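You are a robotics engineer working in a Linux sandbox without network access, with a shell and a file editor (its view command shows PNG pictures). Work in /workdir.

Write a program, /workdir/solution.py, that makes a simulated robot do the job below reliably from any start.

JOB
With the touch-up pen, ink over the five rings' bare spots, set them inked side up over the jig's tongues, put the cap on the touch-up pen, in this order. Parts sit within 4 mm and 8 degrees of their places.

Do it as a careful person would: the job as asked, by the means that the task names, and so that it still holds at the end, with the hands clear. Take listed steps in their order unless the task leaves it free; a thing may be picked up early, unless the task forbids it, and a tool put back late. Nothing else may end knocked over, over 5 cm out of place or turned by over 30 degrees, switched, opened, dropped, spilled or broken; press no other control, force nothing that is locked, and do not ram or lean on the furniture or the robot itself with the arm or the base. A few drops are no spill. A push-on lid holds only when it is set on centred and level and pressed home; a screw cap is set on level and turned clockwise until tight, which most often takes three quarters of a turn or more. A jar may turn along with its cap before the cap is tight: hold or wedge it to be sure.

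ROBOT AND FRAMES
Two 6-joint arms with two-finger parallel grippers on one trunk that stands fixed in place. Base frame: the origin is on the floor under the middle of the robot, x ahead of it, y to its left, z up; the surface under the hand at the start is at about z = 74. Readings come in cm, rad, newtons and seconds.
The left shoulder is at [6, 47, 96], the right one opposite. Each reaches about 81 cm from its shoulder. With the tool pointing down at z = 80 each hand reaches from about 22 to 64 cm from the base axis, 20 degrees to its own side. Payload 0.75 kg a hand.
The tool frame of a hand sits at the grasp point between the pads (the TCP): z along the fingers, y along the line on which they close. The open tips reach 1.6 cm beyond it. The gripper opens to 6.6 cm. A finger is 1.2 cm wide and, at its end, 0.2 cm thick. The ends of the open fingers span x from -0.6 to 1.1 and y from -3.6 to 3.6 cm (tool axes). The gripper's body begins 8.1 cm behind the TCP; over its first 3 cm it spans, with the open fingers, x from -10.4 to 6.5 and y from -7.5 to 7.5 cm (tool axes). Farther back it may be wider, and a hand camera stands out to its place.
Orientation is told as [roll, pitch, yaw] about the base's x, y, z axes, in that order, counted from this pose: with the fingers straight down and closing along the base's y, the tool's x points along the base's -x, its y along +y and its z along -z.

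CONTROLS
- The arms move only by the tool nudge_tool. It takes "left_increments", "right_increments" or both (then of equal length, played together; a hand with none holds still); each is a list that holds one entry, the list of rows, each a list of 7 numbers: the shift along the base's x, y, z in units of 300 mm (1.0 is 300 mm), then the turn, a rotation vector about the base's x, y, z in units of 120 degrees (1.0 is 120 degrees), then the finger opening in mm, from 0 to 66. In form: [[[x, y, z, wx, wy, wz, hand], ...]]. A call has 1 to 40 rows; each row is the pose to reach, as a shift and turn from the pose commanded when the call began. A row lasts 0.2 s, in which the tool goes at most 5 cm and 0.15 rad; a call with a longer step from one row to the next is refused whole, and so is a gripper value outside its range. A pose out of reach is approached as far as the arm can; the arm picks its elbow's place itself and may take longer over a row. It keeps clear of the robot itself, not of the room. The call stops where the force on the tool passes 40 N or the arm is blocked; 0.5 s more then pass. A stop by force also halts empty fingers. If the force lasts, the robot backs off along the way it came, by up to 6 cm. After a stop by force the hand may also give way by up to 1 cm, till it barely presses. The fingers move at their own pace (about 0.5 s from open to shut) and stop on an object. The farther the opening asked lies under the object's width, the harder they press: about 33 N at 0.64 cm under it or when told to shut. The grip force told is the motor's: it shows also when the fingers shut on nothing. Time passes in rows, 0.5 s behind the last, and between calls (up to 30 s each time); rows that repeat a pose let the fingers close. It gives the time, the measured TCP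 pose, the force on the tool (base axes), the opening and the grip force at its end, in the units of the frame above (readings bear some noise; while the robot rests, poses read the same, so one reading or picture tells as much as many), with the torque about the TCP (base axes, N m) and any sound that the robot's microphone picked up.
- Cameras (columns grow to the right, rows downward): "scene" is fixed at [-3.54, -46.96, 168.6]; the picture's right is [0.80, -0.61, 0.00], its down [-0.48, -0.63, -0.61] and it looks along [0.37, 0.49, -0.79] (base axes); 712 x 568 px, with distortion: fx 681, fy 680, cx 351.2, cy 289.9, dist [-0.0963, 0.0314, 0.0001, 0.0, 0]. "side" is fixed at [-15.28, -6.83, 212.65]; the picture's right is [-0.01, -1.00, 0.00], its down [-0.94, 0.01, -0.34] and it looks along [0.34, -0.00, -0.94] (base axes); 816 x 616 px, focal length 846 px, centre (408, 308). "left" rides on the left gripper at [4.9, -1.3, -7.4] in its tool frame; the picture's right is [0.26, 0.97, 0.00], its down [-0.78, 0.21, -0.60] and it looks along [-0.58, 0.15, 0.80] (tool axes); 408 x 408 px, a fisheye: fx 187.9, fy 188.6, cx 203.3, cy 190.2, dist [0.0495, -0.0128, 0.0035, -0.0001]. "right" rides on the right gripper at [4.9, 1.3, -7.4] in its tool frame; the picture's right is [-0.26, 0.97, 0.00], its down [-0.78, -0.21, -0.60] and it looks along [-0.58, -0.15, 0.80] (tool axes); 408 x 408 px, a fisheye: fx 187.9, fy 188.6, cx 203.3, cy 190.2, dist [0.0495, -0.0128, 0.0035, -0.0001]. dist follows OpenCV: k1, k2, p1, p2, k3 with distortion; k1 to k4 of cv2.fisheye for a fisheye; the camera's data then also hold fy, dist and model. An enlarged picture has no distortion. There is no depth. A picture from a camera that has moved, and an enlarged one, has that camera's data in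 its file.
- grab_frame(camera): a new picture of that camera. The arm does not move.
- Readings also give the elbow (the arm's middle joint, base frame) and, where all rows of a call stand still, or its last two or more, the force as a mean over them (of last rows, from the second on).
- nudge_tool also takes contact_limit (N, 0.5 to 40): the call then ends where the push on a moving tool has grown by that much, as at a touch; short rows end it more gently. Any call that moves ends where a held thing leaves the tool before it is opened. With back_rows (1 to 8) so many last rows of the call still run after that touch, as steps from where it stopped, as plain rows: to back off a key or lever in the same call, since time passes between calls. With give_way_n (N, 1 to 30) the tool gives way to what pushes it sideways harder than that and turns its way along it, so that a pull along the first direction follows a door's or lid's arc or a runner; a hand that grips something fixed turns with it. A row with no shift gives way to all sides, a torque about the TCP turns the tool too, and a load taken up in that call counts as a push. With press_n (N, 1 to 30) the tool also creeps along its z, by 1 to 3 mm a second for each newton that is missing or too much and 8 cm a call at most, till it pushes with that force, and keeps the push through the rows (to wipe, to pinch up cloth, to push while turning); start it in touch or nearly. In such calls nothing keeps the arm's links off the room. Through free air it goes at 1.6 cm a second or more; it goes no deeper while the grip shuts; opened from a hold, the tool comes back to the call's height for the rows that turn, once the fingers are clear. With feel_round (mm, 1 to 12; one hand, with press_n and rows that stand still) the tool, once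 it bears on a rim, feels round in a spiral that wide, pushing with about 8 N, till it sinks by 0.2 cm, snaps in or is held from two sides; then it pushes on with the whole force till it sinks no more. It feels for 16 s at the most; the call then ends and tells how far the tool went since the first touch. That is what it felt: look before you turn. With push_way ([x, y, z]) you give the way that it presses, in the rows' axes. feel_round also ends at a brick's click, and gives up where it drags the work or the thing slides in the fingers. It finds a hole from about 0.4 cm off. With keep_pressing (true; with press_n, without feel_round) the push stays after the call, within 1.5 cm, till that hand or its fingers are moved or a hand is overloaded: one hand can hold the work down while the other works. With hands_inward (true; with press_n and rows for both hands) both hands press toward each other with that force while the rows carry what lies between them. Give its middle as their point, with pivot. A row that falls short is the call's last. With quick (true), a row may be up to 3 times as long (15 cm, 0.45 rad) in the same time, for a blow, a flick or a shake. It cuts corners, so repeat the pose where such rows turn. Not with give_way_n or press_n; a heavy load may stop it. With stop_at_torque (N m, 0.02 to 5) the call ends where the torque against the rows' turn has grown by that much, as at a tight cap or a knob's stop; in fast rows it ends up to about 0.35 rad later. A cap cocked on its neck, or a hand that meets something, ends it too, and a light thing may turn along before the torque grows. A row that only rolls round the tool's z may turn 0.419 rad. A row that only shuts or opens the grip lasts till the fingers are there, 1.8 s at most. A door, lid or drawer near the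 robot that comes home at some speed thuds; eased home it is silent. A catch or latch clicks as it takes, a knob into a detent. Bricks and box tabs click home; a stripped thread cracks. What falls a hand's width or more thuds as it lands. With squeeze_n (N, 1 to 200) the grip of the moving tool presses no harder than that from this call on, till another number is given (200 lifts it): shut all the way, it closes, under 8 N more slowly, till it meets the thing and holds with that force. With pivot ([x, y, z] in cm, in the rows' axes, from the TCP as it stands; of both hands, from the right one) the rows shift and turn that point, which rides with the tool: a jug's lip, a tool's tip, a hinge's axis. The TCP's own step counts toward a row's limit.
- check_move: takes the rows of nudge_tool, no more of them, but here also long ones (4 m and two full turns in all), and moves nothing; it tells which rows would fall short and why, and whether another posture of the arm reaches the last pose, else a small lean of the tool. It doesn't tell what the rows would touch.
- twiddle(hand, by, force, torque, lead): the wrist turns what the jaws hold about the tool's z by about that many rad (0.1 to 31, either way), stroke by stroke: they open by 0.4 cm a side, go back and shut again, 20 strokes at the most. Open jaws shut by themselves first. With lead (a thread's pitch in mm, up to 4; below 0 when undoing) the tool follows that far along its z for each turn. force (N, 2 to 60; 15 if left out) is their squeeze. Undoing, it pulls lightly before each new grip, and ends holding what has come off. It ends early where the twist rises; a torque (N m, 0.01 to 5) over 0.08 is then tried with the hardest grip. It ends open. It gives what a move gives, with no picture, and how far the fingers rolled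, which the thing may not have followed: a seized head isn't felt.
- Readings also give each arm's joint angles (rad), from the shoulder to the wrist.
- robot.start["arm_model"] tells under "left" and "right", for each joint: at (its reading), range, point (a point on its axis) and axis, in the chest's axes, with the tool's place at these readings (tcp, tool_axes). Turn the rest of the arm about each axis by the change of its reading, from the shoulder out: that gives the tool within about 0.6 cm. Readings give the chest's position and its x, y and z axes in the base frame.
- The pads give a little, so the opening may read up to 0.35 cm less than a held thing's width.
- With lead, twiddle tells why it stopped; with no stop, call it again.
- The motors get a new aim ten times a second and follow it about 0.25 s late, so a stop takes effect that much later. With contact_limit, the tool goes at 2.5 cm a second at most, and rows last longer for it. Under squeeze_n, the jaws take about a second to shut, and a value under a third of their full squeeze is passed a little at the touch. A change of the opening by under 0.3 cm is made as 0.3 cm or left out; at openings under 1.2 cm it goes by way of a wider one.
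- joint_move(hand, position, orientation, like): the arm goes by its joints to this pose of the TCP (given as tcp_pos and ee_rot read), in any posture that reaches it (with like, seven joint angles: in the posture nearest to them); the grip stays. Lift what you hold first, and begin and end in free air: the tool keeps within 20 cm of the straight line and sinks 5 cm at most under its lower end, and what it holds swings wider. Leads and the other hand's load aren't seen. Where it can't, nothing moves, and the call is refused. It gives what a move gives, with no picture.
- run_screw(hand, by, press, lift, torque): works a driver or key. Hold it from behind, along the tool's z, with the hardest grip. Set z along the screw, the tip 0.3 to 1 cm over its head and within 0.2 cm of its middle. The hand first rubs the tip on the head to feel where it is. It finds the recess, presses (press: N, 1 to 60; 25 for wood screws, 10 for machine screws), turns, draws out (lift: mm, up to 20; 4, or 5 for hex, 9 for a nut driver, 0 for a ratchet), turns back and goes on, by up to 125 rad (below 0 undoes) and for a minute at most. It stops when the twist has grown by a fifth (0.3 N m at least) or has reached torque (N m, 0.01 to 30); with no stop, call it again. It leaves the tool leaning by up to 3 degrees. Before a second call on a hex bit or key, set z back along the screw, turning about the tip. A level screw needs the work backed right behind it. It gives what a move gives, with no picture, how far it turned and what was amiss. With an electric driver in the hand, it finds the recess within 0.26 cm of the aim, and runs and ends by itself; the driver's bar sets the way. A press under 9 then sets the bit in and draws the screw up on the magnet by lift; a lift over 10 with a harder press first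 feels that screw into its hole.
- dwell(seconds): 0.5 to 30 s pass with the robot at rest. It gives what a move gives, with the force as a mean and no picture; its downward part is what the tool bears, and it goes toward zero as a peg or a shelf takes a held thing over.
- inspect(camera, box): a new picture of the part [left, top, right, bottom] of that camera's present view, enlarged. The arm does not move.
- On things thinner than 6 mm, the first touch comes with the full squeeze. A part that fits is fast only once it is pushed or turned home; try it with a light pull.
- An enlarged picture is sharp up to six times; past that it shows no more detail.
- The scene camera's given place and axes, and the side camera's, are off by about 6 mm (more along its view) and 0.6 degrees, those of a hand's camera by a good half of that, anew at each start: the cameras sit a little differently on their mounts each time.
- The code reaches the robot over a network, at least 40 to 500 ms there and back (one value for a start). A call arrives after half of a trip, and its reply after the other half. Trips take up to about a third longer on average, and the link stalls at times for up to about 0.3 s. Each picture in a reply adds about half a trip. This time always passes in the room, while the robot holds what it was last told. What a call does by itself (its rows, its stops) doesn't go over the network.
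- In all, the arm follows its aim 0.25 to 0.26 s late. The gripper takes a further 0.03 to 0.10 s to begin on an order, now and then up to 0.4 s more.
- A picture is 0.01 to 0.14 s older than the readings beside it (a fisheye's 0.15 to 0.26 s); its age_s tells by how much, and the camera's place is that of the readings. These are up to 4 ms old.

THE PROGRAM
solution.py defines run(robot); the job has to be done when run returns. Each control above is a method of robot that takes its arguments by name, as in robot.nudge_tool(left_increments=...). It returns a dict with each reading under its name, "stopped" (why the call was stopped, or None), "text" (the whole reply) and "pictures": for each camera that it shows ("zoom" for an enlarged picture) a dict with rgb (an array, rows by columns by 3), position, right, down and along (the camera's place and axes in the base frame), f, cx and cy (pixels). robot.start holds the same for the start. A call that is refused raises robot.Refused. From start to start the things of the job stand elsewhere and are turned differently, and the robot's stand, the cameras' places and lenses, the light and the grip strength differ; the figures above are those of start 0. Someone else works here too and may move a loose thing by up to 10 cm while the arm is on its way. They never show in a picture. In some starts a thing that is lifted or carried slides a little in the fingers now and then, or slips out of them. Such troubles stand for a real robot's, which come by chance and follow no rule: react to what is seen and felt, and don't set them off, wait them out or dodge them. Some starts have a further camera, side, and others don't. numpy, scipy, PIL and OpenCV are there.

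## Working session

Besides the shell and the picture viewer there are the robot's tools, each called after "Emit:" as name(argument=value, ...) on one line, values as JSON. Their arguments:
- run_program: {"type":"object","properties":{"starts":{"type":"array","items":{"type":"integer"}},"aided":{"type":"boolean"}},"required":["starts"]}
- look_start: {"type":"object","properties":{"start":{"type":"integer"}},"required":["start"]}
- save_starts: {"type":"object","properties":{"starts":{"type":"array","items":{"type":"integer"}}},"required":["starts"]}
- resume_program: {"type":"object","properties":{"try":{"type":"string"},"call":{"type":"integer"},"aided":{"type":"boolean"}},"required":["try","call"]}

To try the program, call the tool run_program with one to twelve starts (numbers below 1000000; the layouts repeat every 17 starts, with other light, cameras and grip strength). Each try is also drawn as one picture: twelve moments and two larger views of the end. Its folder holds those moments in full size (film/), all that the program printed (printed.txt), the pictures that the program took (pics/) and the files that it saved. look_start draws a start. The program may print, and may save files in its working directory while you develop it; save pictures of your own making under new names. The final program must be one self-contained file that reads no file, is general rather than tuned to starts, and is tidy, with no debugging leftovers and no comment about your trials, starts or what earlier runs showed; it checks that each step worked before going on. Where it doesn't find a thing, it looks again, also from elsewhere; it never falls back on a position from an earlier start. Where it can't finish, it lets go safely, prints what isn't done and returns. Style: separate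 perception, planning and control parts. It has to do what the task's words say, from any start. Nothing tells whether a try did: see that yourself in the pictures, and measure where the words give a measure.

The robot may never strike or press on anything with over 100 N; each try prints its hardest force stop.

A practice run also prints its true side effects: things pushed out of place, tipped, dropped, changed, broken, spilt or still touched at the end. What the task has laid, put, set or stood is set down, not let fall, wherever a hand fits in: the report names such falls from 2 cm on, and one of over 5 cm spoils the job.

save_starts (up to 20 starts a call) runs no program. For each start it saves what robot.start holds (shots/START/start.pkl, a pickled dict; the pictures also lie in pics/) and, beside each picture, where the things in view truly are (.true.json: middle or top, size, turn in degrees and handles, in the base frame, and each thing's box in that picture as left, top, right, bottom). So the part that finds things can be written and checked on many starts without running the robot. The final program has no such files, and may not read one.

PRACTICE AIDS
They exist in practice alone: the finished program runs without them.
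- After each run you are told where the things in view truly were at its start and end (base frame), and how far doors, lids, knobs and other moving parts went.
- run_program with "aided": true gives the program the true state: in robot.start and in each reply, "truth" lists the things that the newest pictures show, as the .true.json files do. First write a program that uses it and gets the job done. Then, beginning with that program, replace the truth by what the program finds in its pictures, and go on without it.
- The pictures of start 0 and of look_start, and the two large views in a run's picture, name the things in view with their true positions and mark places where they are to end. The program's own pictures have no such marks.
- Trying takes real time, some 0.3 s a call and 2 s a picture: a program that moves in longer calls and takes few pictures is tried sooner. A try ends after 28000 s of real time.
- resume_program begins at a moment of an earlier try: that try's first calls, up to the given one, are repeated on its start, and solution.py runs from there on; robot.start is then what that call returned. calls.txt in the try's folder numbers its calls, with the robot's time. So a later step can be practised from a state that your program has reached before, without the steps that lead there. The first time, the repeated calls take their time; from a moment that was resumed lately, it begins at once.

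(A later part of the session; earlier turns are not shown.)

```bash
cd /workdir; cat src/b_perception.py
```

```text
from a_geometry import *  # DEV


# ======================================================================================
# Perception
# ======================================================================================

def given_camera(picture):
    """The camera's pose as the robot reads it."""
    axes = np.array([picture[name] for name in ("right", "down", "along")], float).T
    return pose(picture["position"], Rotation.from_matrix(axes).as_matrix())


def finger_corners(opening, side, margin=0.0):
    """Corners of a hull round one finger, in the tool frame."""
    slices = ((1.6 + margin, -0.3, 0.8, 0.2), (-3.3, -1.1, 3.0, 2.4), (-6.5, -1.3, 3.2, 2.6))
    return np.array([(x, side * (opening / 2 + y), z) for z, low, high, thick in slices
                     for x in (low - margin, high + margin) for y in (-margin, thick + margin)])


class View:
    """A hand camera's picture, whole or enlarged, and the pose it was taken from."""

    def __init__(self, picture, q, tool, mount, opening):
        self.rgb = picture["rgb"].astype(np.float32)
        self.grey = self.rgb.mean(2)
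        self.focal = np.array([picture["f"], picture.get("fy", picture["f"])])
        self.centre = np.array([picture["cx"], picture["cy"]])
        self.fisheye = np.array(picture["dist"]) if picture.get("model") == "fisheye" else None
        self.q, self.tool, self.mount, self.opening = q, tool, mount, opening
        self.camera = tool @ mount
        self.clear = self.inside_lens()
        for side in (-1, 1):
            tip, middle, root = apply(tool, finger_corners(opening, side, 0.12)).reshape(3, 4, 3)
            slices = np.r_[np.linspace(tip, middle, 5), [root]]
            for pair in zip(slices, slices[1:]):
                self.clear[self.cover(np.concatenate(pair))] = 0

    @property
    def eye(self):
        return self.camera[:3, 3]

    def seen_from(self, tool, mount=None):
        """The same picture with another idea of where it was taken."""
        view = copy.copy(self)
        view.tool, view.mount = tool, self.mount if mount is None else mount
        view.camera = tool @ view.mount
        return view

    def without(self, corners):
        """The same picture with the hull of some points left out."""
        view = copy.copy(self)
        view.clear = self.clear * ~self.cover(corners)
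        return view

    def project(self, points):
        local = (np.asarray(points, float) - self.eye) @ self.camera[:3, :3]
        if self.fisheye is None:
            return local[..., :2] / np.maximum(local[..., 2:], 0.1) * self.focal + self.centre
        off = np.linalg.norm(local[..., :2], axis=-1)
        angle = np.minimum(np.arctan2(off, local[..., 2]), 1.7)
        radius = angle * np.polyval(np.r_[self.fisheye[::-1], 1], angle**2)
        return local[..., :2] * (radius / (off + 1e-9))[..., None] * self.focal + self.centre

    def rays(self, pixels):
        xy = (np.asarray(pixels, float) - self.centre) / self.focal
        depth = np.ones(xy.shape[:-1] + (1,))
        if self.fisheye is not None:
            angle = radius = np.linalg.norm(xy, axis=-1, keepdims=True) + 1e-9
            for _ in range(6):
                angle = radius / np.polyval(np.r_[self.fisheye[::-1], 1], angle**2)
            xy, depth = xy * np.sin(angle) / radius, np.cos(angle)
        return unit(np.concatenate([xy, depth], -1)) @ self.camera[:3, :3].T

    def on_level(self, pixels, height):
        rays = self.rays(pixels)
        return self.eye + rays * (height - self.eye[2]) / np.minimum(rays[..., 2:], -1e-3)

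    def cover(self, corners):
        """Which pixels the hull of some points covers."""
        mix = np.linspace(0, 1, 5)[:, None, None, None]
        pixels = self.project(mix * corners[:, None] + (1 - mix) * corners).reshape(-1, 2)
        hull = cv2.convexHull(np.clip(pixels, -4000, 4000).astype(np.int32))
        return cv2.fillConvexPoly(np.zeros(self.grey.shape, np.uint8), hull, 1) > 0

    def inside_lens(self):
        """1 where the picture shows neither the lens's rim nor the gripper's body."""
        mask = np.pad(np.ones(np.array(self.grey.shape) - 6, np.uint8), 3)
        if self.fisheye is not None:
            v, u = np.indices(mask.shape)
            across, down = (u - self.centre[0]) / self.focal[0], (v - self.centre[1]) / self.focal[1]
            mask[(np.hypot(across, down) > 1.08) | (down > 0.7)] = 0
        return mask

    def sample(self, image, pixels, order=1):
        return map_coordinates(image, [pixels[..., 1] - 0.5, pixels[..., 0] - 0.5],
                               order=order, mode="nearest")

    def shows(self, points):
        return self.sample(self.clear, self.project(points), 0) > 0

    def warp(self, image, points):
        """The image at a grid of points in the room."""
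        pixels = np.clip(self.project(points) - 0.5, -9999, 9999).astype(np.float32)
        return cv2.remap(image, pixels[..., 0], pixels[..., 1], cv2.INTER_LINEAR)


@dataclass
class Edges:
    """Points on a thing's visible edges, the edges' directions and their brighter sides."""
    points: np.ndarray
    along: np.ndarray
    bright: np.ndarray

    @staticmethod
    def line(a, b, count, bright, trim=0.15):
        a, b = np.array(a, float), np.array(b, float)
        along = unit(b - a)
        points = np.linspace(a + trim * along, b - trim * along, count)
        return Edges(points, np.tile(along, (count, 1)), np.tile(np.array(bright, float), (count, 1)))

    @staticmethod
    def join(parts):
        return Edges(*(np.concatenate([getattr(p, name) for p in parts])
                       for name in ("points", "along", "bright")))

    def where(self, keep):
        return Edges(self.points[keep], self.along[keep], self.bright[keep])


@dataclass
class Fit:
    """A fitted pose, the share and number of its edges found in place, and how well they fit."""
    pose: np.ndarray
    score: float = 0.0
    count: int = 0
    misfit: float = np.inf
    covariance: np.ndarray = None


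def behind_box(points, eye, low, high):
    """Which points a box hides from the eye."""
    sight = eye - points + 1e-9
    a, b = (np.array(low) - points) / sight, (np.array(high) - points) / sight
    enter, leave = np.minimum(a, b).max(1), np.maximum(a, b).min(1)
    return (enter < leave) & (leave > 0.004) & (enter < 1)


def find_edges(view, image, edges, place, width):
    """Search across each edge in view for the step in brightness that belongs to it."""
    edges = edges.where(view.shows(apply(place, edges.points)))
    pixels = view.project(apply(place, edges.points))
    along = unit(view.project(apply(place, edges.points + 0.02 * edges.along)) - pixels)
    normal = np.stack([-along[:, 1], along[:, 0]], 1)
    toward = view.project(apply(place, edges.points + 0.02 * edges.bright)) - pixels
    sign = np.sign((toward * normal).sum(1))[:, None]
    steps = np.arange(-width - 2, width + 2.01, 0.5)
    line = pixels[:, None] + steps[:, None] * normal[:, None]
    profile = sum(view.sample(image, line + k * along[:, None]) for k in (-1.5, 0, 1.5)) / 3
    slope = 2 * gaussian_filter1d(profile, 1.6, axis=1, order=1, mode="nearest")
    slope = np.where(sign == 0, np.abs(slope), slope * sign) * view.sample(view.clear, line, 0)
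    best = 3 + (slope * np.exp(-0.35 * (steps / width) ** 2))[:, 3:-3].argmax(1)
    index = np.arange(len(best))
    for _ in range(2):
        around = np.stack([slope[index, best + k] for k in (-1, 0, 1)], 1)
        best = np.clip(best + around.argmax(1) - 1, 1, len(steps) - 2)
    a, b, c = (slope[index, best + k] for k in (-1, 0, 1))
    offset = steps[best] + 0.5 * np.clip(0.5 * (a - c) / np.minimum(a - 2 * b + c, -1e-6), -1, 1)
    return edges.points, pixels + offset[:, None] * normal, normal, b


def align(views, outline, place, spread, widths, channel=lambda view: view.grey, weakest=2.5):
    """Move a thing's pose till its outline lies on the edges in the views.

    outline(eye, width) gives the edges as seen from a point of the thing's frame; spread
    says how far the pose may be off, per axis of nudged(); widths are search widths in pixels.
    """
    guess, spread = place, np.maximum(spread, 1e-6)
    for width in widths:
        found, expected = [], 0
        for view in views:
            edges = outline(apply(inverse(place), view.eye), width)
            points, pixels, normal, strength = find_edges(view, channel(view), edges, place, width)
            keep = strength > weakest
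            found.append((view, points[keep], pixels[keep], normal[keep]))
            expected += len(points)
        if sum(len(f[1]) for f in found) < 12:
            return Fit(guess)

        def misses(p):
            return np.concatenate([((view.project(apply(p, points)) - pixels) * normal).sum(1)
                                   for view, points, pixels, normal in found])

        scale = max(0.5, 0.2 * width)
        for _ in range(6):
            miss = misses(place)
            slopes = np.stack([misses(nudged(place, 1e-4 * e)) - miss for e in np.eye(6)], 1) / 1e-4
            weighted = slopes.T / (scale**2 + miss**2) / 4
            information = weighted @ slopes + np.diag(spread**-2.0)
            pull = weighted @ miss + difference(place, guess) / spread**2
            place = nudged(place, -np.linalg.solve(information, pull))
    miss = np.minimum(np.abs(misses(place)), width)
    good = int((miss < 0.5 * width).sum())
    misfit = (miss.sum() + width * (expected - len(miss))) / expected
    return Fit(place, good / expected, good, misfit, np.linalg.inv(information))


def search(view, image, shape, height, yaws, step, share=0.97):
    """Level poses at which a flat dark shape matches the picture, with their match, best first.

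    shape(x, y) tells which points are dark and which are to be compared at all.
    """
    reach = 1.4 * (view.eye[2] - height)
    low = np.maximum(view.eye[:2] - reach, WORK_AREA[0])
    high = np.minimum(view.eye[:2] + reach, WORK_AREA[1])
    if (high - low).min() < 8:
        return []
    x, y = np.meshgrid(np.arange(low[0], high[0], step), np.arange(low[1], high[1], step))
    grid = np.stack([x, y, np.full_like(x, height)], -1)
    valid = view.warp(view.clear.astype(np.float32), grid) > 0.99
    if valid.sum() < 200:
        return []
    blur = 0.4 * step * view.focal[0] / (view.eye[2] - height)
    flat = view.warp(cv2.GaussianBlur(image, (0, 0), blur), grid)
    dark = (1 - flat / np.percentile(flat[valid], 75)) * valid
    u, v = np.meshgrid(*[np.arange(-96, 97) * step] * 2)
    matches = []
    for yaw in yaws:
        inside, compared = shape(np.cos(yaw) * u + np.sin(yaw) * v, np.cos(yaw) * v - np.sin(yaw) * u)
        box = np.ix_(compared.any(1), compared.any(0))

        def total(picture, mask):
            return cv2.filter2D(picture.astype(np.float32), -1, mask[box].astype(np.float32),
                                borderType=cv2.BORDER_CONSTANT)

        count, ones = np.maximum(total(valid, compared), 1), total(valid, inside)
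        mean = total(dark, compared) / count
        variance = np.maximum(total(dark**2, compared) - count * mean**2, 0) + count * 0.06**2
        scale = np.sqrt(np.maximum(ones - ones**2 / count, 1) * variance)
        matches.append((total(dark, inside) - ones * mean) / scale * (count > share * compared.sum()))
    best, which = np.max(matches, 0), np.argmax(matches, 0)
    peaks = (best >= cv2.dilate(best, np.ones((21, 21)))) & (best > 0.45)
    found = [(m, flat_pose(*p[:2], yaws[k])) for m, p, k in zip(best[peaks], grid[peaks], which[peaks])]
    return sorted(found, key=lambda entry: -entry[0])


class Jig:
    """The drying jig. Its frame lies on the table: y along the plate, the label toward -x."""

    HALF = np.array([3.787, 20.525])
    HEIGHT, BEVEL = 0.695, 0.26
    LABEL = (-3.571, -2.249, 9.508)
    TONGUES = np.array([(0.145, 7.6 * k, 0.0) for k in (2, 1, 0, -1, -2)])
    TOP = np.array([0.511, 1.556, 3.016])
    SHOULDER = np.array([0.754, 1.801, 2.646])
    REST = 1.2

    @classmethod
    def outline(cls, eye, width):
        parts = []
        near, far, half = cls.LABEL
        for side in (-1, 1):
            for axis, count in ((0, 50), (1, 12)):
                angle = np.arctan2(cls.HALF[axis] - eye[axis] * side, eye[2])
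                middle = cls.BEVEL if angle < 0 else cls.HEIGHT - cls.BEVEL
                ends = np.full((2, 3), middle + cls.BEVEL * np.sin(angle))
                ends[:, axis] = side * (cls.HALF[axis] - cls.BEVEL * (1 - np.cos(angle)))
                ends[:, 1 - axis] = -cls.HALF[1 - axis], cls.HALF[1 - axis]
                parts.append(Edges.line(*ends, count, side * np.eye(3)[axis], 0.4))
            y, x = side * half, far if side > 0 else near
            parts.append(Edges.line((near, y, cls.HEIGHT), (far, y, cls.HEIGHT), 5, (0, -side, 0)))
            parts.append(Edges.line((x, -half, cls.HEIGHT), (x, half, cls.HEIGHT), 24, (-side, 0, 0)))
            for foot in cls.TONGUES if width < 5 else ():
                a, b = foot + cls.TOP * (side, side, 1), foot + cls.TOP * (side, -side, 1)
                parts.append(Edges.line(a, b, 7, (-side, 0, 0)))
                parts.append(Edges.line(a, foot + cls.TOP * (-side, side, 1), 4, (0, -side, 0)))
        edges = Edges.join(parts)
        hidden = np.zeros(len(edges.points), bool)
        for foot in cls.TONGUES:
            for size in (cls.TOP - 0.03, cls.SHOULDER - 0.08):
                hidden |= behind_box(edges.points, eye, foot - size * (1, 1, 0), foot + size)
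        return edges.where(~hidden)

    @classmethod
    def shape(cls, x, y):
        near, far, half = cls.LABEL
        label = (x > near) & (x < far) & (np.abs(y) < half)
        plate, surround = ((np.abs(x) < cls.HALF[0] + rim) & (np.abs(y) < cls.HALF[1] + rim) for rim in (0, 2))
        return plate & ~label, surround

    @classmethod
    def fit(cls, view, place, spread, widths):
        return align([view], cls.outline, place, spread, widths, lambda v: v.rgb[..., 0])

    @classmethod
    def detect(cls, view, guesses=()):
        """The best fit from the guesses and the likely places, for a camera that may be degrees off."""
        yaws = np.radians(np.arange(-30, 31, 3))
        found = search(view, view.rgb[..., 0], cls.shape, TABLE + cls.HEIGHT, yaws, 0.4, 0.8)
        fits = [cls.fit(view, place @ pose((0, slide, 0)), np.r_[[3] * 3, [0.1] * 3], (16, 10, 6, 4, 2.5, 2))
                for place in [*guesses, *(place for _, place in found[:2])] for slide in (0, -3.5, 3.5)]
        return max([Fit(None)] + [fit for fit in fits if fit.count > 100], key=lambda fit: fit.score)


class Fingers:
    """The open fingertips, in the tool frame."""

    BACK, FRONT, REACH = -0.23, 0.75, 1.6
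    TIPS = np.array([(BACK + FRONT) / 2, 0, REACH])

    @classmethod
    def locate(cls, view):
        """The tool's pose as the picture shows it."""
        def outline(eye, width):
            parts = []
            for side in (-1, 1):
                y = side * view.opening / 2
                back, front = np.array([cls.BACK, y, cls.REACH]), np.array([cls.FRONT, y, cls.REACH])
                outer = front + (0, side * 0.2, 0)
                parts += [Edges.line(back, front, 10, UP, 0.12),
                          Edges.line(back, back + (-0.19, 0, -1.0), 8, (-1, 0, 0)),
                          Edges.line(outer, outer + (0.18, side * 0.47, -1.0), 8, (1, 0, 0))]
            return Edges.join(parts)

        view = copy.copy(view)
        view.clear = view.inside_lens()
        return align([view], outline, view.tool, np.r_[[0.5] * 3, [0.004] * 3], (30, 16, 8, 4, 2, 2))


def rounded_rim(points, outward, radius, eye, height):
    """Silhouette of an upright wall whose upper and lower edges are rounded."""
    sight = eye - points - (0, 0, height / 2)
    angle = np.arctan2(-(sight * outward).sum(1), sight[:, 2])[:, None]
    middle = np.where(angle < 0, radius, height - radius)
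    return points - outward * radius * (1 - np.cos(angle)) + UP * (middle + radius * np.sin(angle))


class Ring:
    """A ring. Its frame lies under the middle of its hole, x toward the bowed bar."""

    THICK, OUTER_ROUND, INNER_ROUND = 0.509, 0.247, 0.19
    HOLE = np.array([0.821, 1.892])
    HALF_OUTLINE = np.array([
        (-1.602, 0), (-1.594, 0.801), (-1.577, 1.602), (-1.549, 2.208), (-1.428, 2.498),
        (-1.206, 2.657), (-0.9, 2.697), (-0.2, 2.635), (0.502, 2.573), (1.063, 2.502),
        (1.441, 2.328), (1.717, 1.98), (1.844, 1.408), (1.905, 0.701), (1.931, 0)])
    SPOTS = np.array([(1.4, -0.5), (0.05, 2.25), (-1.2, -0.95), (0.15, -2.35), (-1.22, 0.7)])
    CORNERS = box_corners((-1.6, -2.7, 0), (1.9, 2.7, THICK))

    @classmethod
    def outline(cls, eye, width):
        loop = np.r_[cls.HALF_OUTLINE, cls.HALF_OUTLINE[-2::-1] * (1, -1)]
        hole = cls.HOLE * np.array([(-1, -1), (1, -1), (1, 1), (-1, 1), (-1, -1)])
        parts = []
        for corners, radius, trim in ((loop, cls.OUTER_ROUND, 0.1), (hole, cls.INNER_ROUND, 0.3)):
            corners = np.c_[corners, np.zeros(len(corners))]
            edges = Edges.join([Edges.line(a, b, int(np.linalg.norm(b - a) / 0.25) + 1,
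                                           np.cross(UP, unit(b - a)), trim)
                                for a, b in zip(corners, corners[1:])])
            edges.points = rounded_rim(edges.points, edges.bright, radius, eye, cls.THICK)
            parts.append(edges)
        return Edges.join(parts)

    @classmethod
    def shape(cls, x, y):
        outer, surround = ((np.abs(x) / (1.8 + rim))**4 + (np.abs(y) / (2.75 + rim))**4 < 1 for rim in (0, 0.8))
        return outer & ((np.abs(x) > 0.75) | (np.abs(y) > 1.8)), surround

    @classmethod
    def fit(cls, view, place, slack=0.5):
        """Fit a ring that lies level, about slack from the given pose."""
        pixels = slack * view.focal[0] / np.linalg.norm(view.eye - place[:3, 3])
        widths = [w for w in (32, 20, 12, 7, 4) if w < 1.3 * pixels] + [2.5, 2]
        return align([view], cls.outline, place, np.r_[slack, slack, 0.2, 0.01, 0.01, slack / 4], widths)

    @classmethod
    def detect(cls, view, height=TABLE):
        """Fits of all rings in the picture, each turned the way that suits its bowed bar."""
        fits = []
        yaws = np.radians(np.arange(0, 180, 12))
        for _, place in search(view, view.grey, cls.shape, height + cls.THICK / 2, yaws, 0.2)[:8]:
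            ways = [raised(place, height - TABLE) @ pose(axes=rot_z(a)) @ pose((-0.15, 0, 0)) for a in (0, np.pi)]
            fits.append(min((cls.fit(view, way, 0.35) for way in ways), key=lambda fit: fit.misfit))
        return [fit for fit in fits if fit.score > 0.7]

    @classmethod
    def bare_metal(cls, view, place):
        """Points of the ring's top that show bright, in its frame, and the area each stands for."""
        step = 0.025
        x, y = np.meshgrid(np.arange(-2.6, 2.9, step), np.arange(-3.6, 3.6, step))
        local = np.stack([x, y, np.full_like(x, cls.THICK)], -1)
        loop = np.r_[cls.HALF_OUTLINE, cls.HALF_OUTLINE[-2::-1] * (1, -1)]
        body = cv2.fillPoly(np.zeros(x.shape, np.uint8), [np.int32((loop - local[0, 0, :2]) / step + 0.5)], 1)
        around = cv2.distanceTransform(1 - body, cv2.DIST_L2, 3) * step > 0.6
        body[(np.abs(x) < cls.HOLE[0]) & (np.abs(y) < cls.HOLE[1])] = 0
        top = cv2.distanceTransform(body, cv2.DIST_L2, 5) * step > 0.14
        grid = apply(place, local)
        grey, seen = view.warp(view.grey, grid), view.warp(view.clear, grid) > 0
        if not (top & seen).any() or not (around & seen).any():
            return local[:0, 0], step**2
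        coating, table = np.median(grey[top & seen]), np.median(grey[around & seen])
        return local[top & seen & (grey > coating + 0.5 * (table - coating))], step**2

    @classmethod
    def spot(cls, view, place):
        """The middle of the bare spot in the ring's frame, or None."""
        points, area = cls.bare_metal(view, place)
        if not len(points):
            return None
        near = np.linalg.norm(points[::5, None] - points, axis=2) < 0.35
        patch = points[near[near.sum(1).argmax()]]
        return patch.mean(0) if len(patch) * area > 0.015 else None


def woodiness(view):
    """How much redder than blue each pixel is, whatever its brightness."""
    red, blue = view.rgb[..., 0], view.rgb[..., 2]
    return 200 * (red - blue) / (red + blue + 30)


class Holder:
    """The wooden pen holder. Its frame lies under its middle, x toward the high end."""

    HALF = np.array([5.5, 2.985])
    STEP, HIGH, LOW = 0.51, 6.63, 2.2
    HOLE, SOCKET = np.array([3.0, 0, 0.6]), np.array([-3.0, 0, 0.5])
    CORNERS = box_corners((*-HALF, 0), (*HALF, HIGH))
    BLOCKS = np.array([[(-HALF[0], -HALF[1], 0), (*HALF, LOW)], [(STEP, -HALF[1], 0), (*HALF, HIGH)]])

    @classmethod
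    def outline(cls, eye, width):
        length, half = cls.HALF
        side_view = np.array([(-length, 0, 0), (length, 0, 0), (length, 0, cls.HIGH),
                              (cls.STEP, 0, cls.HIGH), (cls.STEP, 0, cls.LOW), (-length, 0, cls.LOW)])
        across = np.array([0, 1.0, 0])
        normals = np.cross(across, unit(np.roll(side_view, -1, 0) - side_view))
        parts = []
        for k, (a, b) in enumerate(zip(side_view, np.roll(side_view, -1, 0))):
            lines = [(a - half * across, a + half * across, normals[k - 1])]
            lines += [(a + s * half * across, b + s * half * across, s * across) for s in (-1, 1)]
            for start, end, other in lines:
                if (normals[k] @ (eye - start)) * (other @ (eye - start)) < 0:
                    parts.append(Edges.line(start, end, 16, -normals[k] - other, 0.3))
        edges = Edges.join(parts)
        on_wood = [behind_box(edges.points, toward, low + 0.03, high - 0.03)
                   for low, high in cls.BLOCKS for toward in (eye, 2 * edges.points - eye)]
        return edges.where(~np.any(on_wood, axis=0))

    @classmethod
    def fit(cls, view, place, slack=0.5):
        pixels = slack * view.focal[0] / np.linalg.norm(view.eye - place[:3, 3])
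        widths = [w for w in (32, 20, 12, 7, 4) if w < 1.3 * pixels] + [2.5, 2]
        spread = np.r_[slack, slack, 0.2, 0.005, 0.005, slack / 6]
        return align([view], cls.outline, place, spread, widths, woodiness, 1.5)

    @classmethod
    def detect(cls, view):
        """The best fit among the wood-coloured patches in the picture."""
        tone = cv2.GaussianBlur(woodiness(view), (0, 0), 1.2)
        wood = (tone > np.median(tone[view.clear > 0]) + 25) & (view.clear > 0)
        count, labels, stats, middles = cv2.connectedComponentsWithStats(wood.astype(np.uint8))
        fits = [Fit(None)]
        for k in range(1, count):
            middle = view.on_level(middles[k], TABLE + 2.8)
            area = stats[k, cv2.CC_STAT_AREA] * (np.linalg.norm(middle - view.eye) / view.focal[0])**2
            if not (30 < area < 160 and in_work_area(middle)):
                continue
            patch, guesses = labels == k, []
            for yaw in np.radians(np.arange(0, 360, 15)):
                place = flat_pose(*middle[:2], yaw) @ pose((-1, 0, 0))
                cover = np.any([view.cover(apply(place, box_corners(*b))) for b in cls.BLOCKS], 0) & (view.clear > 0)
                guesses.append(((cover & patch).sum() / (cover | patch).sum(), place))
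            guesses.sort(key=lambda guess: -guess[0])
            for overlap, place in guesses[:3]:
                for way in (place, place @ pose((2, 0, 0), rot_z(np.pi))) if overlap > 0.5 else ():
                    fits.append(cls.fit(view, way, 1.3))
        return min(fits, key=lambda fit: fit.misfit if fit.count > 70 else np.inf)

    @classmethod
    def holds(cls, view, place, foot, heights):
        """Whether something black stands over the hole or the socket at these heights."""
        line = apply(place, foot + np.linspace(*heights, 12)[:, None] * UP)
        top = apply(place, [(x, y, cls.HIGH) for x in (1.2, 3, 4.8) for y in (-2.2, 2.2)])
        red = view.rgb[..., 0]
        return np.median(view.sample(red, view.project(line))) < 0.55 * np.median(view.sample(red, view.project(top)))


class Pen:
    """The touch-up pen. Its frame lies at the nib's end, z toward the rear."""

    LENGTH, RADIUS, BALL = 14.1, 0.6, 0.138
    NIB = np.array([0, 0, BALL])
    NOSE = np.array([(0.2, 0.166), (0.747, 0.241), (1.0, 0.315), (1.5, 0.421), (2.0, 0.465), (2.6, 0.453)])
    BAND = (3.316, 3.534)
    CORNERS = np.array([(r * np.cos(a), r * np.sin(a), z) for a in np.arange(8) * np.pi / 4
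                        for r, z in ((0.2, -0.02), (0.26, 0.6), (0.52, 1.6), (0.7, 3.2), (0.75, 9.0))])

    @classmethod
    def outline(cls, eye, width):
        facing, off = unit(eye * (1, 1, 0)), np.linalg.norm(eye[:2])
        across = np.cross(UP, facing)

        def outward(angles):
            return np.cos(angles)[:, None] * facing + np.sin(angles)[:, None] * across

        sight = unit(eye - cls.NIB)
        angles = np.linspace(-1.3, 1.3, 14)[:, None]
        out = np.cos(angles) * np.cross(sight, across) * np.sign(np.cross(across, sight)[2]) + np.sin(angles) * across
        parts = [Edges(cls.NIB + cls.BALL * out, np.cross(sight, out), out)]
        for z, radius, bright, count in ((cls.NOSE[1, 0], cls.NOSE[1, 1], 1, 8),
                                         (cls.BAND[0], cls.RADIUS, -1, 16), (cls.BAND[1], cls.RADIUS, 1, 16)):
            out = outward(np.linspace(-1.1, 1.1, count))
            parts.append(Edges(radius * out + z * UP, np.cross(UP, out), np.tile(bright * UP, (count, 1))))
        barrel = np.array([(cls.BAND[1] + 0.2, cls.RADIUS), (6.5, cls.RADIUS)])
        for profile in (cls.NOSE, barrel):
            for (z0, r0), (z1, r1) in zip(profile, profile[1:]):
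                cosine = (r0 + (r1 - r0) / (z1 - z0) * (eye[2] - z0)) / off
                for out in outward(np.arccos(cosine) * np.array([-1, 1])) if abs(cosine) < 0.9 else ():
                    parts.append(Edges.line(r0 * out + z0 * UP, r1 * out + z1 * UP, int((z1 - z0) / 0.2) + 2,
                                            out * (z1 <= cls.NOSE[1, 0]), 0.08))
        return Edges.join(parts)

    @classmethod
    def in_fingers(cls, lean, slide, aside=0.0):
        """The pen's pose in the tool frame when it leans so far from the fingers' direction."""
        axes = rot_y(lean + np.pi)
        return pose(axes @ (aside, 0, -slide), axes)

    @staticmethod
    def lean(grip):
        return np.arctan2(-grip[0, 2], -grip[2, 2])

    @classmethod
    def track(cls, view, grip, slack=0.3):
        """Fit the held pen in the tool frame, about slack from the given pose."""
        view = view.seen_from(np.eye(4))
        pixels = slack * view.focal[0] / 14
        widths = [w for w in (32, 20, 12, 7, 4) if w < 1.3 * pixels] + [2.5, 2]
        return align([view], cls.outline, grip, np.r_[slack, slack / 2, slack, 0.015, slack / 8, 1e-4], widths, weakest=1.5)

    @classmethod
    def detect_held(cls, view, lean):
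        """Search the plane between the fingers for the black nib and band."""
        local = view.seen_from(np.eye(4))
        grey = np.log(cv2.GaussianBlur(view.grey, (0, 0), view.focal[0] / 300) + 10)
        band = np.mean(cls.BAND)
        marks = np.array([(0, 0, 0.35), (0, 0, 1.3), (0, 0, -0.5), (0, 0.5, 0.3), (0, -0.5, 0.3)]
                         + [(-0.55, y, band + z) for z in (0, -0.55, 0.55) for y in (-0.2, 0.2)])
        grips = [cls.in_fingers(lean + a, slide, aside) for a in np.radians(np.arange(-30, 31, 0.75))
                 for slide in np.arange(5, 12.5, 0.12) for aside in (-0.6, 0, 0.6)]
        values = local.sample(grey, local.project(np.array([apply(g, marks) for g in grips])))
        nib = values[:, 1:5].min(1) - values[:, 0]
        stripe = values[:, 7:].min(1) - values[:, 5:7].max(1)
        order = np.argsort(-(np.minimum(nib, 0.7) + np.minimum(stripe, 0.7) + 0.2 * (nib + stripe)))
        return max((cls.track(view, grips[k], 0.5) for k in order[:24:4]), key=lambda fit: fit.score)
```

```bash
cd /workdir; cat src/c_planning.py; cat src/d_control.py
```

```text
from b_perception import *  # DEV


# ======================================================================================
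# Planning
# ======================================================================================

@dataclass(eq=False)
class Part:
    """What is known of one ring."""
    pose: np.ndarray
    spot: np.ndarray = None
    tongue: int = None
    inked: bool = False
    seated: bool = False


@dataclass(eq=False)
class Room:
    """What is known of the things on the table."""
    jig: np.ndarray = None
    holder: np.ndarray = None
    pen_stands: bool = True
    rings: list = field(default_factory=list)

    def seat(self, tongue):
        return self.jig @ pose(Jig.TONGUES[tongue] + Jig.REST * UP)

    def open_table(self, place):
        """Whether a loose thing can lie there, and not just seem to in a picture of what stands behind."""
        x, y, _ = apply(inverse(self.jig), place[:3, 3])
        on_jig = abs(x) < Jig.HALF[0] and abs(y) < Jig.HALF[1]
        return not on_jig and -56 < y < 54 and x < (18 if abs(y) > Jig.HALF[1] else 9)

    def boxes(self):
        """Obstacles as (name, frame, low corner, high corner)."""
        base = np.eye(4)
        boxes = [("table", base, (0, -200, 0), (200, 200, TABLE)),
                 ("platform", base, (-30, -66, 0), (17.5, 66, 84))]
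        if self.holder is None:
            boxes.append(("unseen", base, (0, -200, 0), (200, 200, TABLE + Pen.LENGTH + 2)))
        else:
            boxes += [("holder", self.holder, *block) for block in Holder.BLOCKS]
            boxes.append(("holder", self.holder, Holder.SOCKET - (1, 1, 0), Holder.SOCKET + (1, 1, 4.2)))
            if self.pen_stands:
                boxes.append(("pen", self.holder, Holder.HOLE - (1.4, 1.4, 0), Holder.HOLE + (1.4, 1.4, 15)))
        if self.jig is None:
            return boxes + [("behind", base, (56, -200, 0), (200, 200, 102))]
        row = np.array([1.0, Jig.TONGUES[0, 1] + Jig.SHOULDER[1], Jig.TOP[2]])
        boxes += [("jig", self.jig, (*-Jig.HALF, 0), (*Jig.HALF, Jig.HEIGHT)),
                  ("jig", self.jig, row * (-1, -1, 0), row),
                  ("behind", self.jig @ pose((5.5, 0, 0), rot_y(0.34)), (0, -26, 0), (20, 35, 29)),
                  ("behind", self.jig, (14, -200, 0), (200, 200, 9)),
                  ("behind", self.jig, (-60, 54, 0), (200, 200, 18))]
        return boxes + [(ring, ring.pose, Ring.CORNERS[0], Ring.CORNERS[-1]) for ring in self.rings]


def body_points():
    """Points on the surfaces of the gripper's rail, slides, core and two camera brackets."""
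    points = []
    for low, high in (((-2.4, -7.6, -11.2), (2.4, 7.6, -7.6)), ((-2.4, -6.4, -7.6), (3.2, 6.4, -6.2)),
                      ((-4.0, -3.8, -20.0), (4.0, 3.8, -8.0)), ((-11.3, -2.5, -15.0), (-4.0, 2.5, -8.4)),
                      ((4.0, -2.8, -10.0), (6.5, 2.8, -7.0))):
        lines = [np.linspace(a, b, int((b - a) / 2.6) + 2) for a, b in zip(low, high)]
        grid = np.stack(np.meshgrid(*lines, indexing="ij"), -1)
        shell = np.ones(grid.shape[:3], bool)
        shell[1:-1, 1:-1, 1:-1] = False
        points.append(grid[shell])
    return np.concatenate(points)


def finger_points(opening):
    slices = np.stack([finger_corners(opening, side).reshape(3, 4, 3) for side in (-1, 1)], 1)
    return np.concatenate([np.linspace(slices[0], slices[1], 6), slices[2:]]).reshape(-1, 3)


def ring_points(grip):
    return apply(grip, [(x, y, 0) for x in (-1.6, 0.15, 1.9) for y in (-2.7, -0.9, 0.9, 2.7)])


def pen_points(grip):
    return apply(grip, [(x, y, z) for x, y in box_corners((-0.5, -0.5), (0.5, 0.5)) for z in range(-1, 15, 2)])


def ring_grips():
    """Ways to hold a ring, as (cost, the ring's pose in the tool frame, the opening to come in with)."""
    grips = []
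    for quarter, degrees in itertools.product(range(4), (-12, 0, 15, 28, 38, 47)):
        axes = tool_axes(quarter * np.pi / 2, np.radians(degrees))
        bite = Fingers.TIPS + (np.clip(degrees / 20, -1, 1) * 0.45, 0, 0)
        lowest = min((axes @ (x, 0, Fingers.REACH))[2] for x in (Fingers.BACK, Fingers.FRONT))
        position = np.r_[(0.165 if quarter % 2 else 0.1, 0) - (axes @ bite)[:2], -lowest]
        cost = ((degrees - 5) / 32)**2 + (0 if quarter % 2 else 0.3)
        grips.append((cost, inverse(pose(position, axes)), 52.0 if quarter % 2 else 66.0))
    return grips


HEADINGS = np.radians(np.arange(-180, 180, 12))


class Planner:
    """Chooses tool poses and ways between them for one arm."""

    BODY = body_points()
    GRIPS = ring_grips()

    def __init__(self, room, model):
        self.room, self.model = room, model

    def strain(self, tool):
        """How awkward a pose is for the arm; infinite if it can't be held safely."""
        q = self.model.solve(tool)
        if q is None:
            return np.inf
        low, high = self.model.chain.limits.T
        if np.any((q < low + 0.04) | (q > high - 0.04)) or q[2] < 0.42 or q[4] < 0.25 or abs(q[3]) > 1.9:
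            return np.inf
        terms = np.array([max(q[1] - high[1] + 0.16, 0) / 0.08, max(0.85 - q[2], q[2] - 2.3, 0) / 0.3,
                          q[3] / 2, max(0.6 - q[4], 0) / 0.25, q[5] / 3])
        return terms @ terms

    def gauge(self, opening, load=None, touching=()):
        """A function that tells each obstacle's spare distance from the arm at given angles.

        Fingers and load may touch what is named in touching.
        """
        boxes = [box for box in self.room.boxes() if not (box[0] == "pen" and "pen" in touching)]
        names = [box[0] for box in boxes]
        frames, low, high = (np.array([box[k] for box in boxes], float) for k in (1, 2, 3))
        fine = finger_points(opening / 10) if load is None else np.r_[finger_points(opening / 10), load]
        hand = np.r_[fine, self.BODY]
        pads = np.tile(np.r_[[0.25] * len(fine), [0.9] * len(self.BODY), [5.0] * 9], (len(boxes), 1))
        pads[[name in touching for name in names], :len(fine)] = -np.inf

        def spare(q):
            elbow, wrist, tool = self.model.chain.links(q + self.model.values[:6])
            points = np.r_[apply(tool, hand), np.linspace(elbow, wrist, 9)] + self.model.values[6:9]
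            local = (points - frames[:, None, :3, 3]) @ frames[:, :3, :3]
            out = np.maximum(low[:, None] - local, local - high[:, None])
            return (np.linalg.norm(np.maximum(out, 0), axis=2) + np.minimum(out.max(2), 0) - pads).min(1)

        return spare, np.array([name == "behind" for name in names])

    def crowding(self, tool, gauge):
        """Cost of being near things; what stands behind the jig is only roughly known."""
        spare, rough = gauge
        room = spare(self.model.solve(tool))
        if room[~rough].min() < 0:
            return np.inf
        return 0.6 * np.maximum(1.2 - room[~rough], 0).max() + 0.8 * np.maximum(1 - room[rough], 0).max()

    def choose(self, options, opening, load=None, touching=()):
        """Of the options (cost, tool poses that must all be possible), the best and its whole cost."""
        gauge = self.gauge(opening, load, touching)
        rough = [cost + max(self.strain(tool) for tool in tools) for cost, tools in options]
        best, choice = np.inf, None
        for k in np.argsort(rough):
            if rough[k] >= best:
                break
            cost = rough[k] + max(self.crowding(tool, gauge) for tool in options[k][1])
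            if cost < best:
                best, choice = cost, options[k][1]
        return best, choice

    def lifted(self, tool, height):
        """Joint angles for the tool at no less than a height, drawn in if the reach asks for it."""
        inward = unit((self.model.chain.shoulder - tool[:3, 3]) * (1, 1, 0))
        for step in range(8):
            q = self.model.solve(shifted(raised(tool, max(height - tool[2, 3], 0)), step * inward))
            if q is not None and q[2] > 0.4 and abs(q[3]) < 2.0:
                return q
        return None

    def route(self, start, goal, opening, load=None):
        """Joint waypoints to the goal: the lowest way that keeps clear, or else the clearest."""
        spare, _ = self.gauge(opening, load)
        needed = np.minimum(np.minimum(spare(start), spare(goal)) - 0.3, 2.2)
        tools = [self.model.tool(q) for q in (start, goal)]
        top = max(tool[2, 3] for tool in tools)
        ways = [[goal]]
        for height in top + np.array([0, 3, 6, 10, 15, 20, 26]):
            ends = [self.lifted(tool, height) for tool in tools]
            if height < 115 and all(q is not None for q in ends):
                middle = self.model.tool(np.mean(ends, axis=0))
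                inward = unit((self.model.chain.shoulder - middle[:3, 3]) * (1, 1, 0))
                bend = self.lifted(shifted(middle, 8 * inward), height)
                ways += [[*ends, goal]] + ([] if bend is None else [[ends[0], bend, ends[1], goal]])
        best, choice = -np.inf, None
        for way in ways:
            samples = [q for a, b in zip([start] + way, way)
                       for q in np.linspace(a, b, int(np.abs((b - a) * LEVERS).max() / 1.5) + 2)]
            margin = min((spare(q) - needed).min() for q in samples)
            if margin >= 0:
                return way
            if margin > best:
                best, choice = margin, way
        return choice if best > -1.5 else None

    def overlook(self, target, heading, tilt, back, height):
        """The possible tool pose nearest to one whose camera stands so far back and above a target."""
        axes = tool_axes(heading, tilt)
        eye = target + rot_z(heading) @ (-back, 0, height)
        inward = unit((self.model.chain.shoulder - eye) * (1, 1, 0))
        options = [(0.3 * abs(step) + 0.3 * rise, [pose(eye + step * inward + rise * UP - axes @ self.model.mount[:3, 3], axes)])
                   for step in np.arange(-4, 22, 2) for rise in (0, 3, 6, 10)]
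        _, tools = self.choose(options, 66.0)
        return tools and tools[0]

    def viewpoint(self, target, away, opening, load=None, slant=0.0):
        """Cost and tool pose for looking at a point from about that far and that slant from above."""
        ahead = -0.1 if load is None else 0.2
        options = []
        for yaw, tilt, far in itertools.product(HEADINGS, np.radians([0, 15, 30, 45]), away * np.array([1, 1.3, 1.7])):
            axes = tool_axes(yaw, tilt)
            local = self.model.mount[:3, 3] + far * np.array([np.sin(ahead), 0, np.cos(ahead)])
            cost = ((tilt - ahead - slant) / 0.5)**2 + 2 * (far / away - 1)
            options.append((cost, [pose(target - axes @ local, axes)]))
        cost, tools = self.choose(options, opening, load)
        return cost, tools and tools[0]

    def nib_on(self, point, grip, touching, leans=(0, 10, 20), headings=HEADINGS, rise=3.0):
        """Cost and tool pose that stand the pen, held with this grip, on a point."""
        options = []
        for yaw, lean in itertools.product(headings, np.radians(leans)):
            axes = tool_axes(yaw, Pen.lean(grip) + lean)
            tool = pose(point - axes @ grip[:3, 3], axes)
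            options.append(((lean / 0.15)**2, [tool, raised(tool, rise)]))
        cost, tools = self.choose(options, 12.0, pen_points(grip), touching)
        return cost, tools and tools[0]

    def ring_at(self, place, grip, opening, touching, leans=(0,)):
        """Cost and tool pose that have a ring, held with this grip, at a place."""
        options = []
        axis = unit(np.cross(UP, self.model.chain.shoulder - place[:3, 3]))
        for lean in np.radians(leans):
            tool = nudged(place, np.r_[0, 0, 0, lean * axis]) @ inverse(grip)
            options.append(((lean / 0.08)**2, [tool, raised(tool, 3.0)]))
        cost, tools = self.choose(options, opening, None, touching)
        return cost, tools and tools[0]

    def ring_costs(self, place, touching, leans=(0,)):
        """The cost of each grip on a ring at a place."""
        return np.array([cost / 2 + self.ring_at(place, grip, opening, touching, leans)[0]
                         for cost, grip, opening in self.GRIPS])


def free_places(room, ring):
    """Level poses on the open table before the jig, with a cost for being near other things."""
    places = []
    for x, y in itertools.product((-8.5, -11.5, -15, -18.5), range(-45, 46, 3)):
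        place = room.jig @ pose((x, y, 0))
        gap = min([distance(place, other.pose) for other in room.rings if other is not ring and not other.seated]
                  + [distance(place, room.holder) - 4.5])
        if place[0, 3] > 24 and gap > 6.8:
            places += [(0.3 * max(10 - gap, 0), place @ pose(axes=rot_z(k * np.pi / 4))) for k in range(8)]
    return places


def plan_carry(room, planners, ring, pen_planner=None):
    """The next carry of a ring, as (planner, grip number, place or None for its tongue).

    Without pen_planner the ring goes straight to its tongue if one grip suits both places; else
    it goes to a place from which it can. With pen_planner that place is one that the pen reaches.
    """
    here = [p.ring_costs(ring.pose, ("table", ring)) for p in planners]
    seat = [p.ring_costs(room.seat(ring.tongue), ("jig",), SEAT_LEANS) for p in planners]
    plans = []
    if pen_planner is None:
        plans = [(a[k] + b[k], p, k, None) for p, a, b in zip(planners, here, seat) for k in range(len(a))]

    def cheapest(costs, place):
        """Rough best (cost, planner, grip number) for handling the ring at a place as well."""
        return min(((c[k] + p.strain(place @ inverse(p.GRIPS[k][1])), p, k) for p, c in zip(planners, costs)
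                    for k in np.argsort(c)[:5] if c[k] < np.inf), key=lambda e: e[0], default=(np.inf, None, None))

    if min((plan[0] for plan in plans), default=np.inf) > DETOUR:
        rough = []
        for crowded, place in free_places(room, ring):
            first, second = cheapest(here, place), cheapest(seat, place)
            onward = second[0] if pen_planner is None else min(second[0], DETOUR + 4)
            rough.append((crowded + first[0] + onward + distance(place, ring.pose) / 60, first, second, place))
        rough = sorted((entry for entry in rough if entry[0] < np.inf), key=lambda entry: entry[0])
        for cost, (_, planner, k), (_, next_planner, next_k), place in rough:
            cost += planner.ring_at(place, *planner.GRIPS[k][1:], ("table", ring))[0]
            if pen_planner:
                cost += 3 * pen_planner.nib_on(place[:3, 3], PEN_GRIP, ("table", ring))[0]
            else:
                cost += next_planner.ring_at(place, *planner.GRIPS[next_k][1:], ("table", ring))[0]
            if cost < np.inf:
                plans.append((cost + DETOUR, planner, k, place))
            if sum(plan[3] is not None for plan in plans) >= 12:
                break
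    best = min(plans, key=lambda plan: plan[0], default=(np.inf,))
    return best[1:] if best[0] < np.inf else None


SEAT_LEANS = (0, 3, 6, 9)
DETOUR = 4.0
PEN_GRIP = Pen.in_fingers(np.radians(30), 8.4)
from c_planning import *  # DEV


# ======================================================================================
# Control
# ======================================================================================

class Trouble(Exception):
    """A step did not work."""


class Arm:
    """One arm: friction-compensated moves, the gripper and the hand camera."""

    OPEN = 66.0
    COUNT = 0.0015

    def __init__(self, robot, hand, room):
        start = robot.start
        self.robot, self.hand = robot, hand
        self.chain = Chain(start["arm_model"][hand], np.array(start["chest position"], float))
        self.note(start)
        self.lens = start["pictures"][hand]
        self.model = Calibration(self.chain, inverse(self.read_pose) @ given_camera(self.lens))
        self.commanded, self.aim = self.read_pose, self.q
        self.heading = np.zeros(6)
        self.lag_error = np.zeros((2, 6))
        self.opening = self.OPEN
        self.planner = Planner(room, self.model)
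        self.side = 1 if hand == "left" else -1
        self.load = None
        self.parked = False

    def note(self, reply):
        def get(name):
            return np.array(reply[f"{self.hand}_{name}"], float)

        self.reply = reply  # DEV
        self.q = self.chain.angles(get("joint angles"))
        self.width = float(get("gripper_width"))
        self.force = get("wrist_force")
        axes = Rotation.from_euler("xyz", get("ee_rot")).as_matrix() @ tool_axes(0, 0)
        self.read_pose = pose(get("tcp_pos"), axes)

    def note_creep(self, read_pose):
        """Follow the joints' creep since the last move from a pose that a picture tells."""
        before, now = self.chain.solve(self.read_pose), self.chain.solve(read_pose)
        if before is not None and now is not None and np.abs(now - before).max() < 0.05:
            self.q, self.read_pose = self.q + now - before, read_pose

    @property
    def tool(self):
        return self.model.tool(self.q)

    def lag(self, q, heading):
        """Reading minus command of each joint after a move in the given directions."""
        wrist = self.chain.links(q)[1]
        stretch = np.linalg.norm((wrist - self.chain.shoulder)[:2]) / 60
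        rising = np.array([-2.5, 7 * stretch, -1, -0.5, -3.5, -4]) / 1000 + self.lag_error[0]
        falling = np.array([2.5, 15 + 35 * stretch, 12, 4, 4.5, 3]) / 1000 + self.lag_error[1]
        return np.where(heading > 0, rising, falling)

    def send(self, aims, **options):
        """Play joint aims as rows; raises Trouble if the arm is stopped on the way."""
        poses, last, self.parked = [], self.aim, False
        for aim in aims:
            step = difference(self.chain.forward(aim), self.chain.forward(last))
            count = int(max(np.linalg.norm(step[:3]) / 4.4, np.linalg.norm(step[3:]) / 0.13)) + 1
            poses += [self.chain.forward(q) for q in np.linspace(last, aim, count + 1)[1:]]
            last = aim
        while poses:
            steps = [difference(p, self.commanded) for p in poses[:40]]
            steps = list(itertools.takewhile(lambda s: np.linalg.norm(s[3:]) < 2.0, steps))
            rows = [[*(s[:3] / 30).tolist(), *(s[3:] / np.radians(120)).tolist(), self.opening]
                    for s in steps]
            reply = self.robot.nudge_tool(**{f"{self.hand}_increments": [rows]}, **options)
            self.note(reply)
            if reply["stopped"]:
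                self.commanded, self.aim, self.heading = self.read_pose, self.q, np.zeros(6)
                raise Trouble(f"the {self.hand} arm was stopped: {reply['stopped']}")
            self.commanded, poses = poses[len(rows) - 1], poses[len(rows):]
        self.aim = last

    def follow(self, path, learn=True, hold=0, **options):
        """Move so that the joints read the path's angles, one entry a row."""
        aims, start = [], self.q
        anchor, lag, heading = self.q, self.q - self.aim, self.heading
        for q in path:
            moving = np.abs(q - anchor) > 0.8 * self.COUNT
            turned = moving & (np.sign(q - anchor) != heading)
            heading = np.where(moving, np.sign(q - anchor), heading)
            far = np.abs(q - start) > 0.06
            lag = np.where(turned | (far & moving), self.lag(q, heading), lag)
            anchor = np.where(moving, q, anchor)
            aim = q - lag
            aim[2] = max(aim[2], self.chain.bend + 0.08)
            aims.append(aim)
        self.send(aims + aims[-1:] * hold, **options)
        self.heading = heading
        if learn:
            moved = (self.q - start) * heading > 1.5 * self.COUNT
            stuck = (path[-1] - self.q) * heading > self.COUNT
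            error = np.clip(self.q - self.aim - self.lag(self.q, heading), -0.012, 0.012)
            for side, sign in enumerate((1, -1)):
                self.lag_error[side] += 0.6 * error * ((moved | stuck) & (heading == sign))

    def angles_for(self, tool):
        q = self.model.solve(tool)
        if q is None:
            raise Trouble(f"a pose is out of the {self.hand} arm's reach")
        return q

    def glide(self, waypoints, pace=3.0, **options):
        """Move by joints through the waypoints, easing in and out; pace is in cm a row."""
        points = np.array([self.q] + list(waypoints))
        lengths = np.abs(np.diff(points, axis=0) * LEVERS).max(1) + 1e-6
        marks = np.r_[0, np.cumsum(lengths)]
        count = int(np.ceil(marks[-1] / pace))
        speed = np.minimum(np.minimum(np.arange(count + 2), np.arange(count + 2)[::-1]) + 1, 3)
        gone = np.cumsum(speed) / speed.sum() * marks[-1]
        self.follow(np.stack([np.interp(gone, marks, column) for column in points.T], 1), **options)

    def line(self, tool, pace=1.5, **options):
        """Move the tool in a straight line."""
        now = self.tool
        step = difference(tool, now)
        count = int(np.linalg.norm(step[:3])) + 1
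        self.glide([self.angles_for(nudged(now, step * k / count)) for k in range(1, count + 1)],
                   pace, **options)

    def travel(self, tool):
        """Go to a pose by a way that keeps clear of everything known."""
        way = None if tool is None else self.planner.route(self.q, self.angles_for(tool), 10 * self.width, self.load)
        if way is None:
            raise Trouble(f"the {self.hand} arm has no clear way")
        self.glide(way, hold=1)

    def park(self):
        if not self.parked:
            self.travel(pose((29, 52 * self.side, 104), tool_axes(0.2 * self.side, 0)))
            self.parked = True

    def wrist_step(self, point, shift):
        """Joint step, mostly of the wrist, that moves a point of the tool frame by a level shift."""
        here = apply(self.tool, point)
        joints, ease = [0, 3, 4], np.array([0.2, 1.0, 1.0])
        slopes = np.stack([apply(self.model.tool(self.q + 1e-4 * np.eye(6)[j]), point) - here
                           for j in joints], 1)[:2] / 1e-4
        step = np.zeros(6)
        step[joints] = ease * (np.linalg.pinv(slopes * ease) @ shift[:2])
        return step

    def settle(self, tool, tolerance=0.06, point=(0, 0, 0), height=0.15, tries=8):
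        """Correct until a point of the tool frame is where the given tool pose puts it.

        Shoulder and elbow have wide dead bands, so small level errors are left to the wrist.
        """
        for _ in range(tries):
            miss = apply(tool, point) - apply(self.tool, point)
            level = np.linalg.norm(miss[:2])
            if level > 0.4 or miss[2] > height or np.linalg.norm(difference(tool, self.tool)[3:]) > 0.03:
                goal = self.angles_for(tool)
                self.follow([np.where(np.abs(goal - self.q) > 2 * self.COUNT, goal, self.q)])
            elif miss[2] < -height:
                self.sink(-0.7 * miss[2])
            elif level > tolerance:
                self.follow([self.q + 0.8 * self.wrist_step(point, miss)])
            else:
                return True
        return False

    def sink(self, depth, rows=1, **options):
        """Lower the command without any other correction."""
        step = self.angles_for(raised(self.tool, -depth)) - self.q
        heading = np.where(np.abs(step) > self.COUNT, np.sign(step), self.heading)
        start = self.aim.copy()
        for j in (1, 2):
            if heading[j] != self.heading[j]:
                start[j] = self.q[j] - self.lag(self.q, heading)[j]
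        self.send([start + step * k / rows for k in range(1, rows + 1)], **options)
        self.heading[1:3] = heading[1:3]

    def lower(self, point, height, give, step=0.15):
        """Lower a point of the tool frame to a height; True if it is held up by give before that."""
        behind = 0.0
        for _ in range(40):
            level = apply(self.tool, point)[2]
            if level < height + 0.03:
                return False
            depth = min(step, max(level - height, 0.06))
            self.sink(depth, int(depth / 0.4) + 1)
            drop = level - apply(self.tool, point)[2]
            behind = behind + depth - drop if drop < 0.6 * depth else 0.0
            if behind > give:
                break
        return True

    def grip(self, opening, rows=3, **options):
        self.opening = float(np.clip(opening, 0, self.OPEN))
        self.send([self.aim] * rows, **options)

    def view_of(self, picture):
        return View(picture, self.q, self.tool, self.model.mount, self.width)

    def look(self, points=None, margin=6):
        """A new picture: the whole view, or one enlarged round the given points."""
        if points is None:
            reply = self.robot.grab_frame(camera=self.hand)
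            picture = reply["pictures"][self.hand]
        else:
            pixels = self.view_of(self.lens).project(points)
            size = self.lens["rgb"].shape[0]
            half = np.clip(np.ptp(pixels, axis=0).max() / 2 + margin, 30, size / 2 - 1)
            middle = np.clip((pixels.min(0) + pixels.max(0)) / 2, half, size - half)
            box = [int(round(v)) for v in (*(middle - half), *(middle + half))]
            reply = self.robot.inspect(camera=self.hand, box=box)
            picture = reply["pictures"]["zoom"]
        self.note_creep(given_camera(picture) @ inverse(self.model.given_mount))
        self.last_truth = reply.get("truth")  # DEV
        return self.view_of(picture)
```

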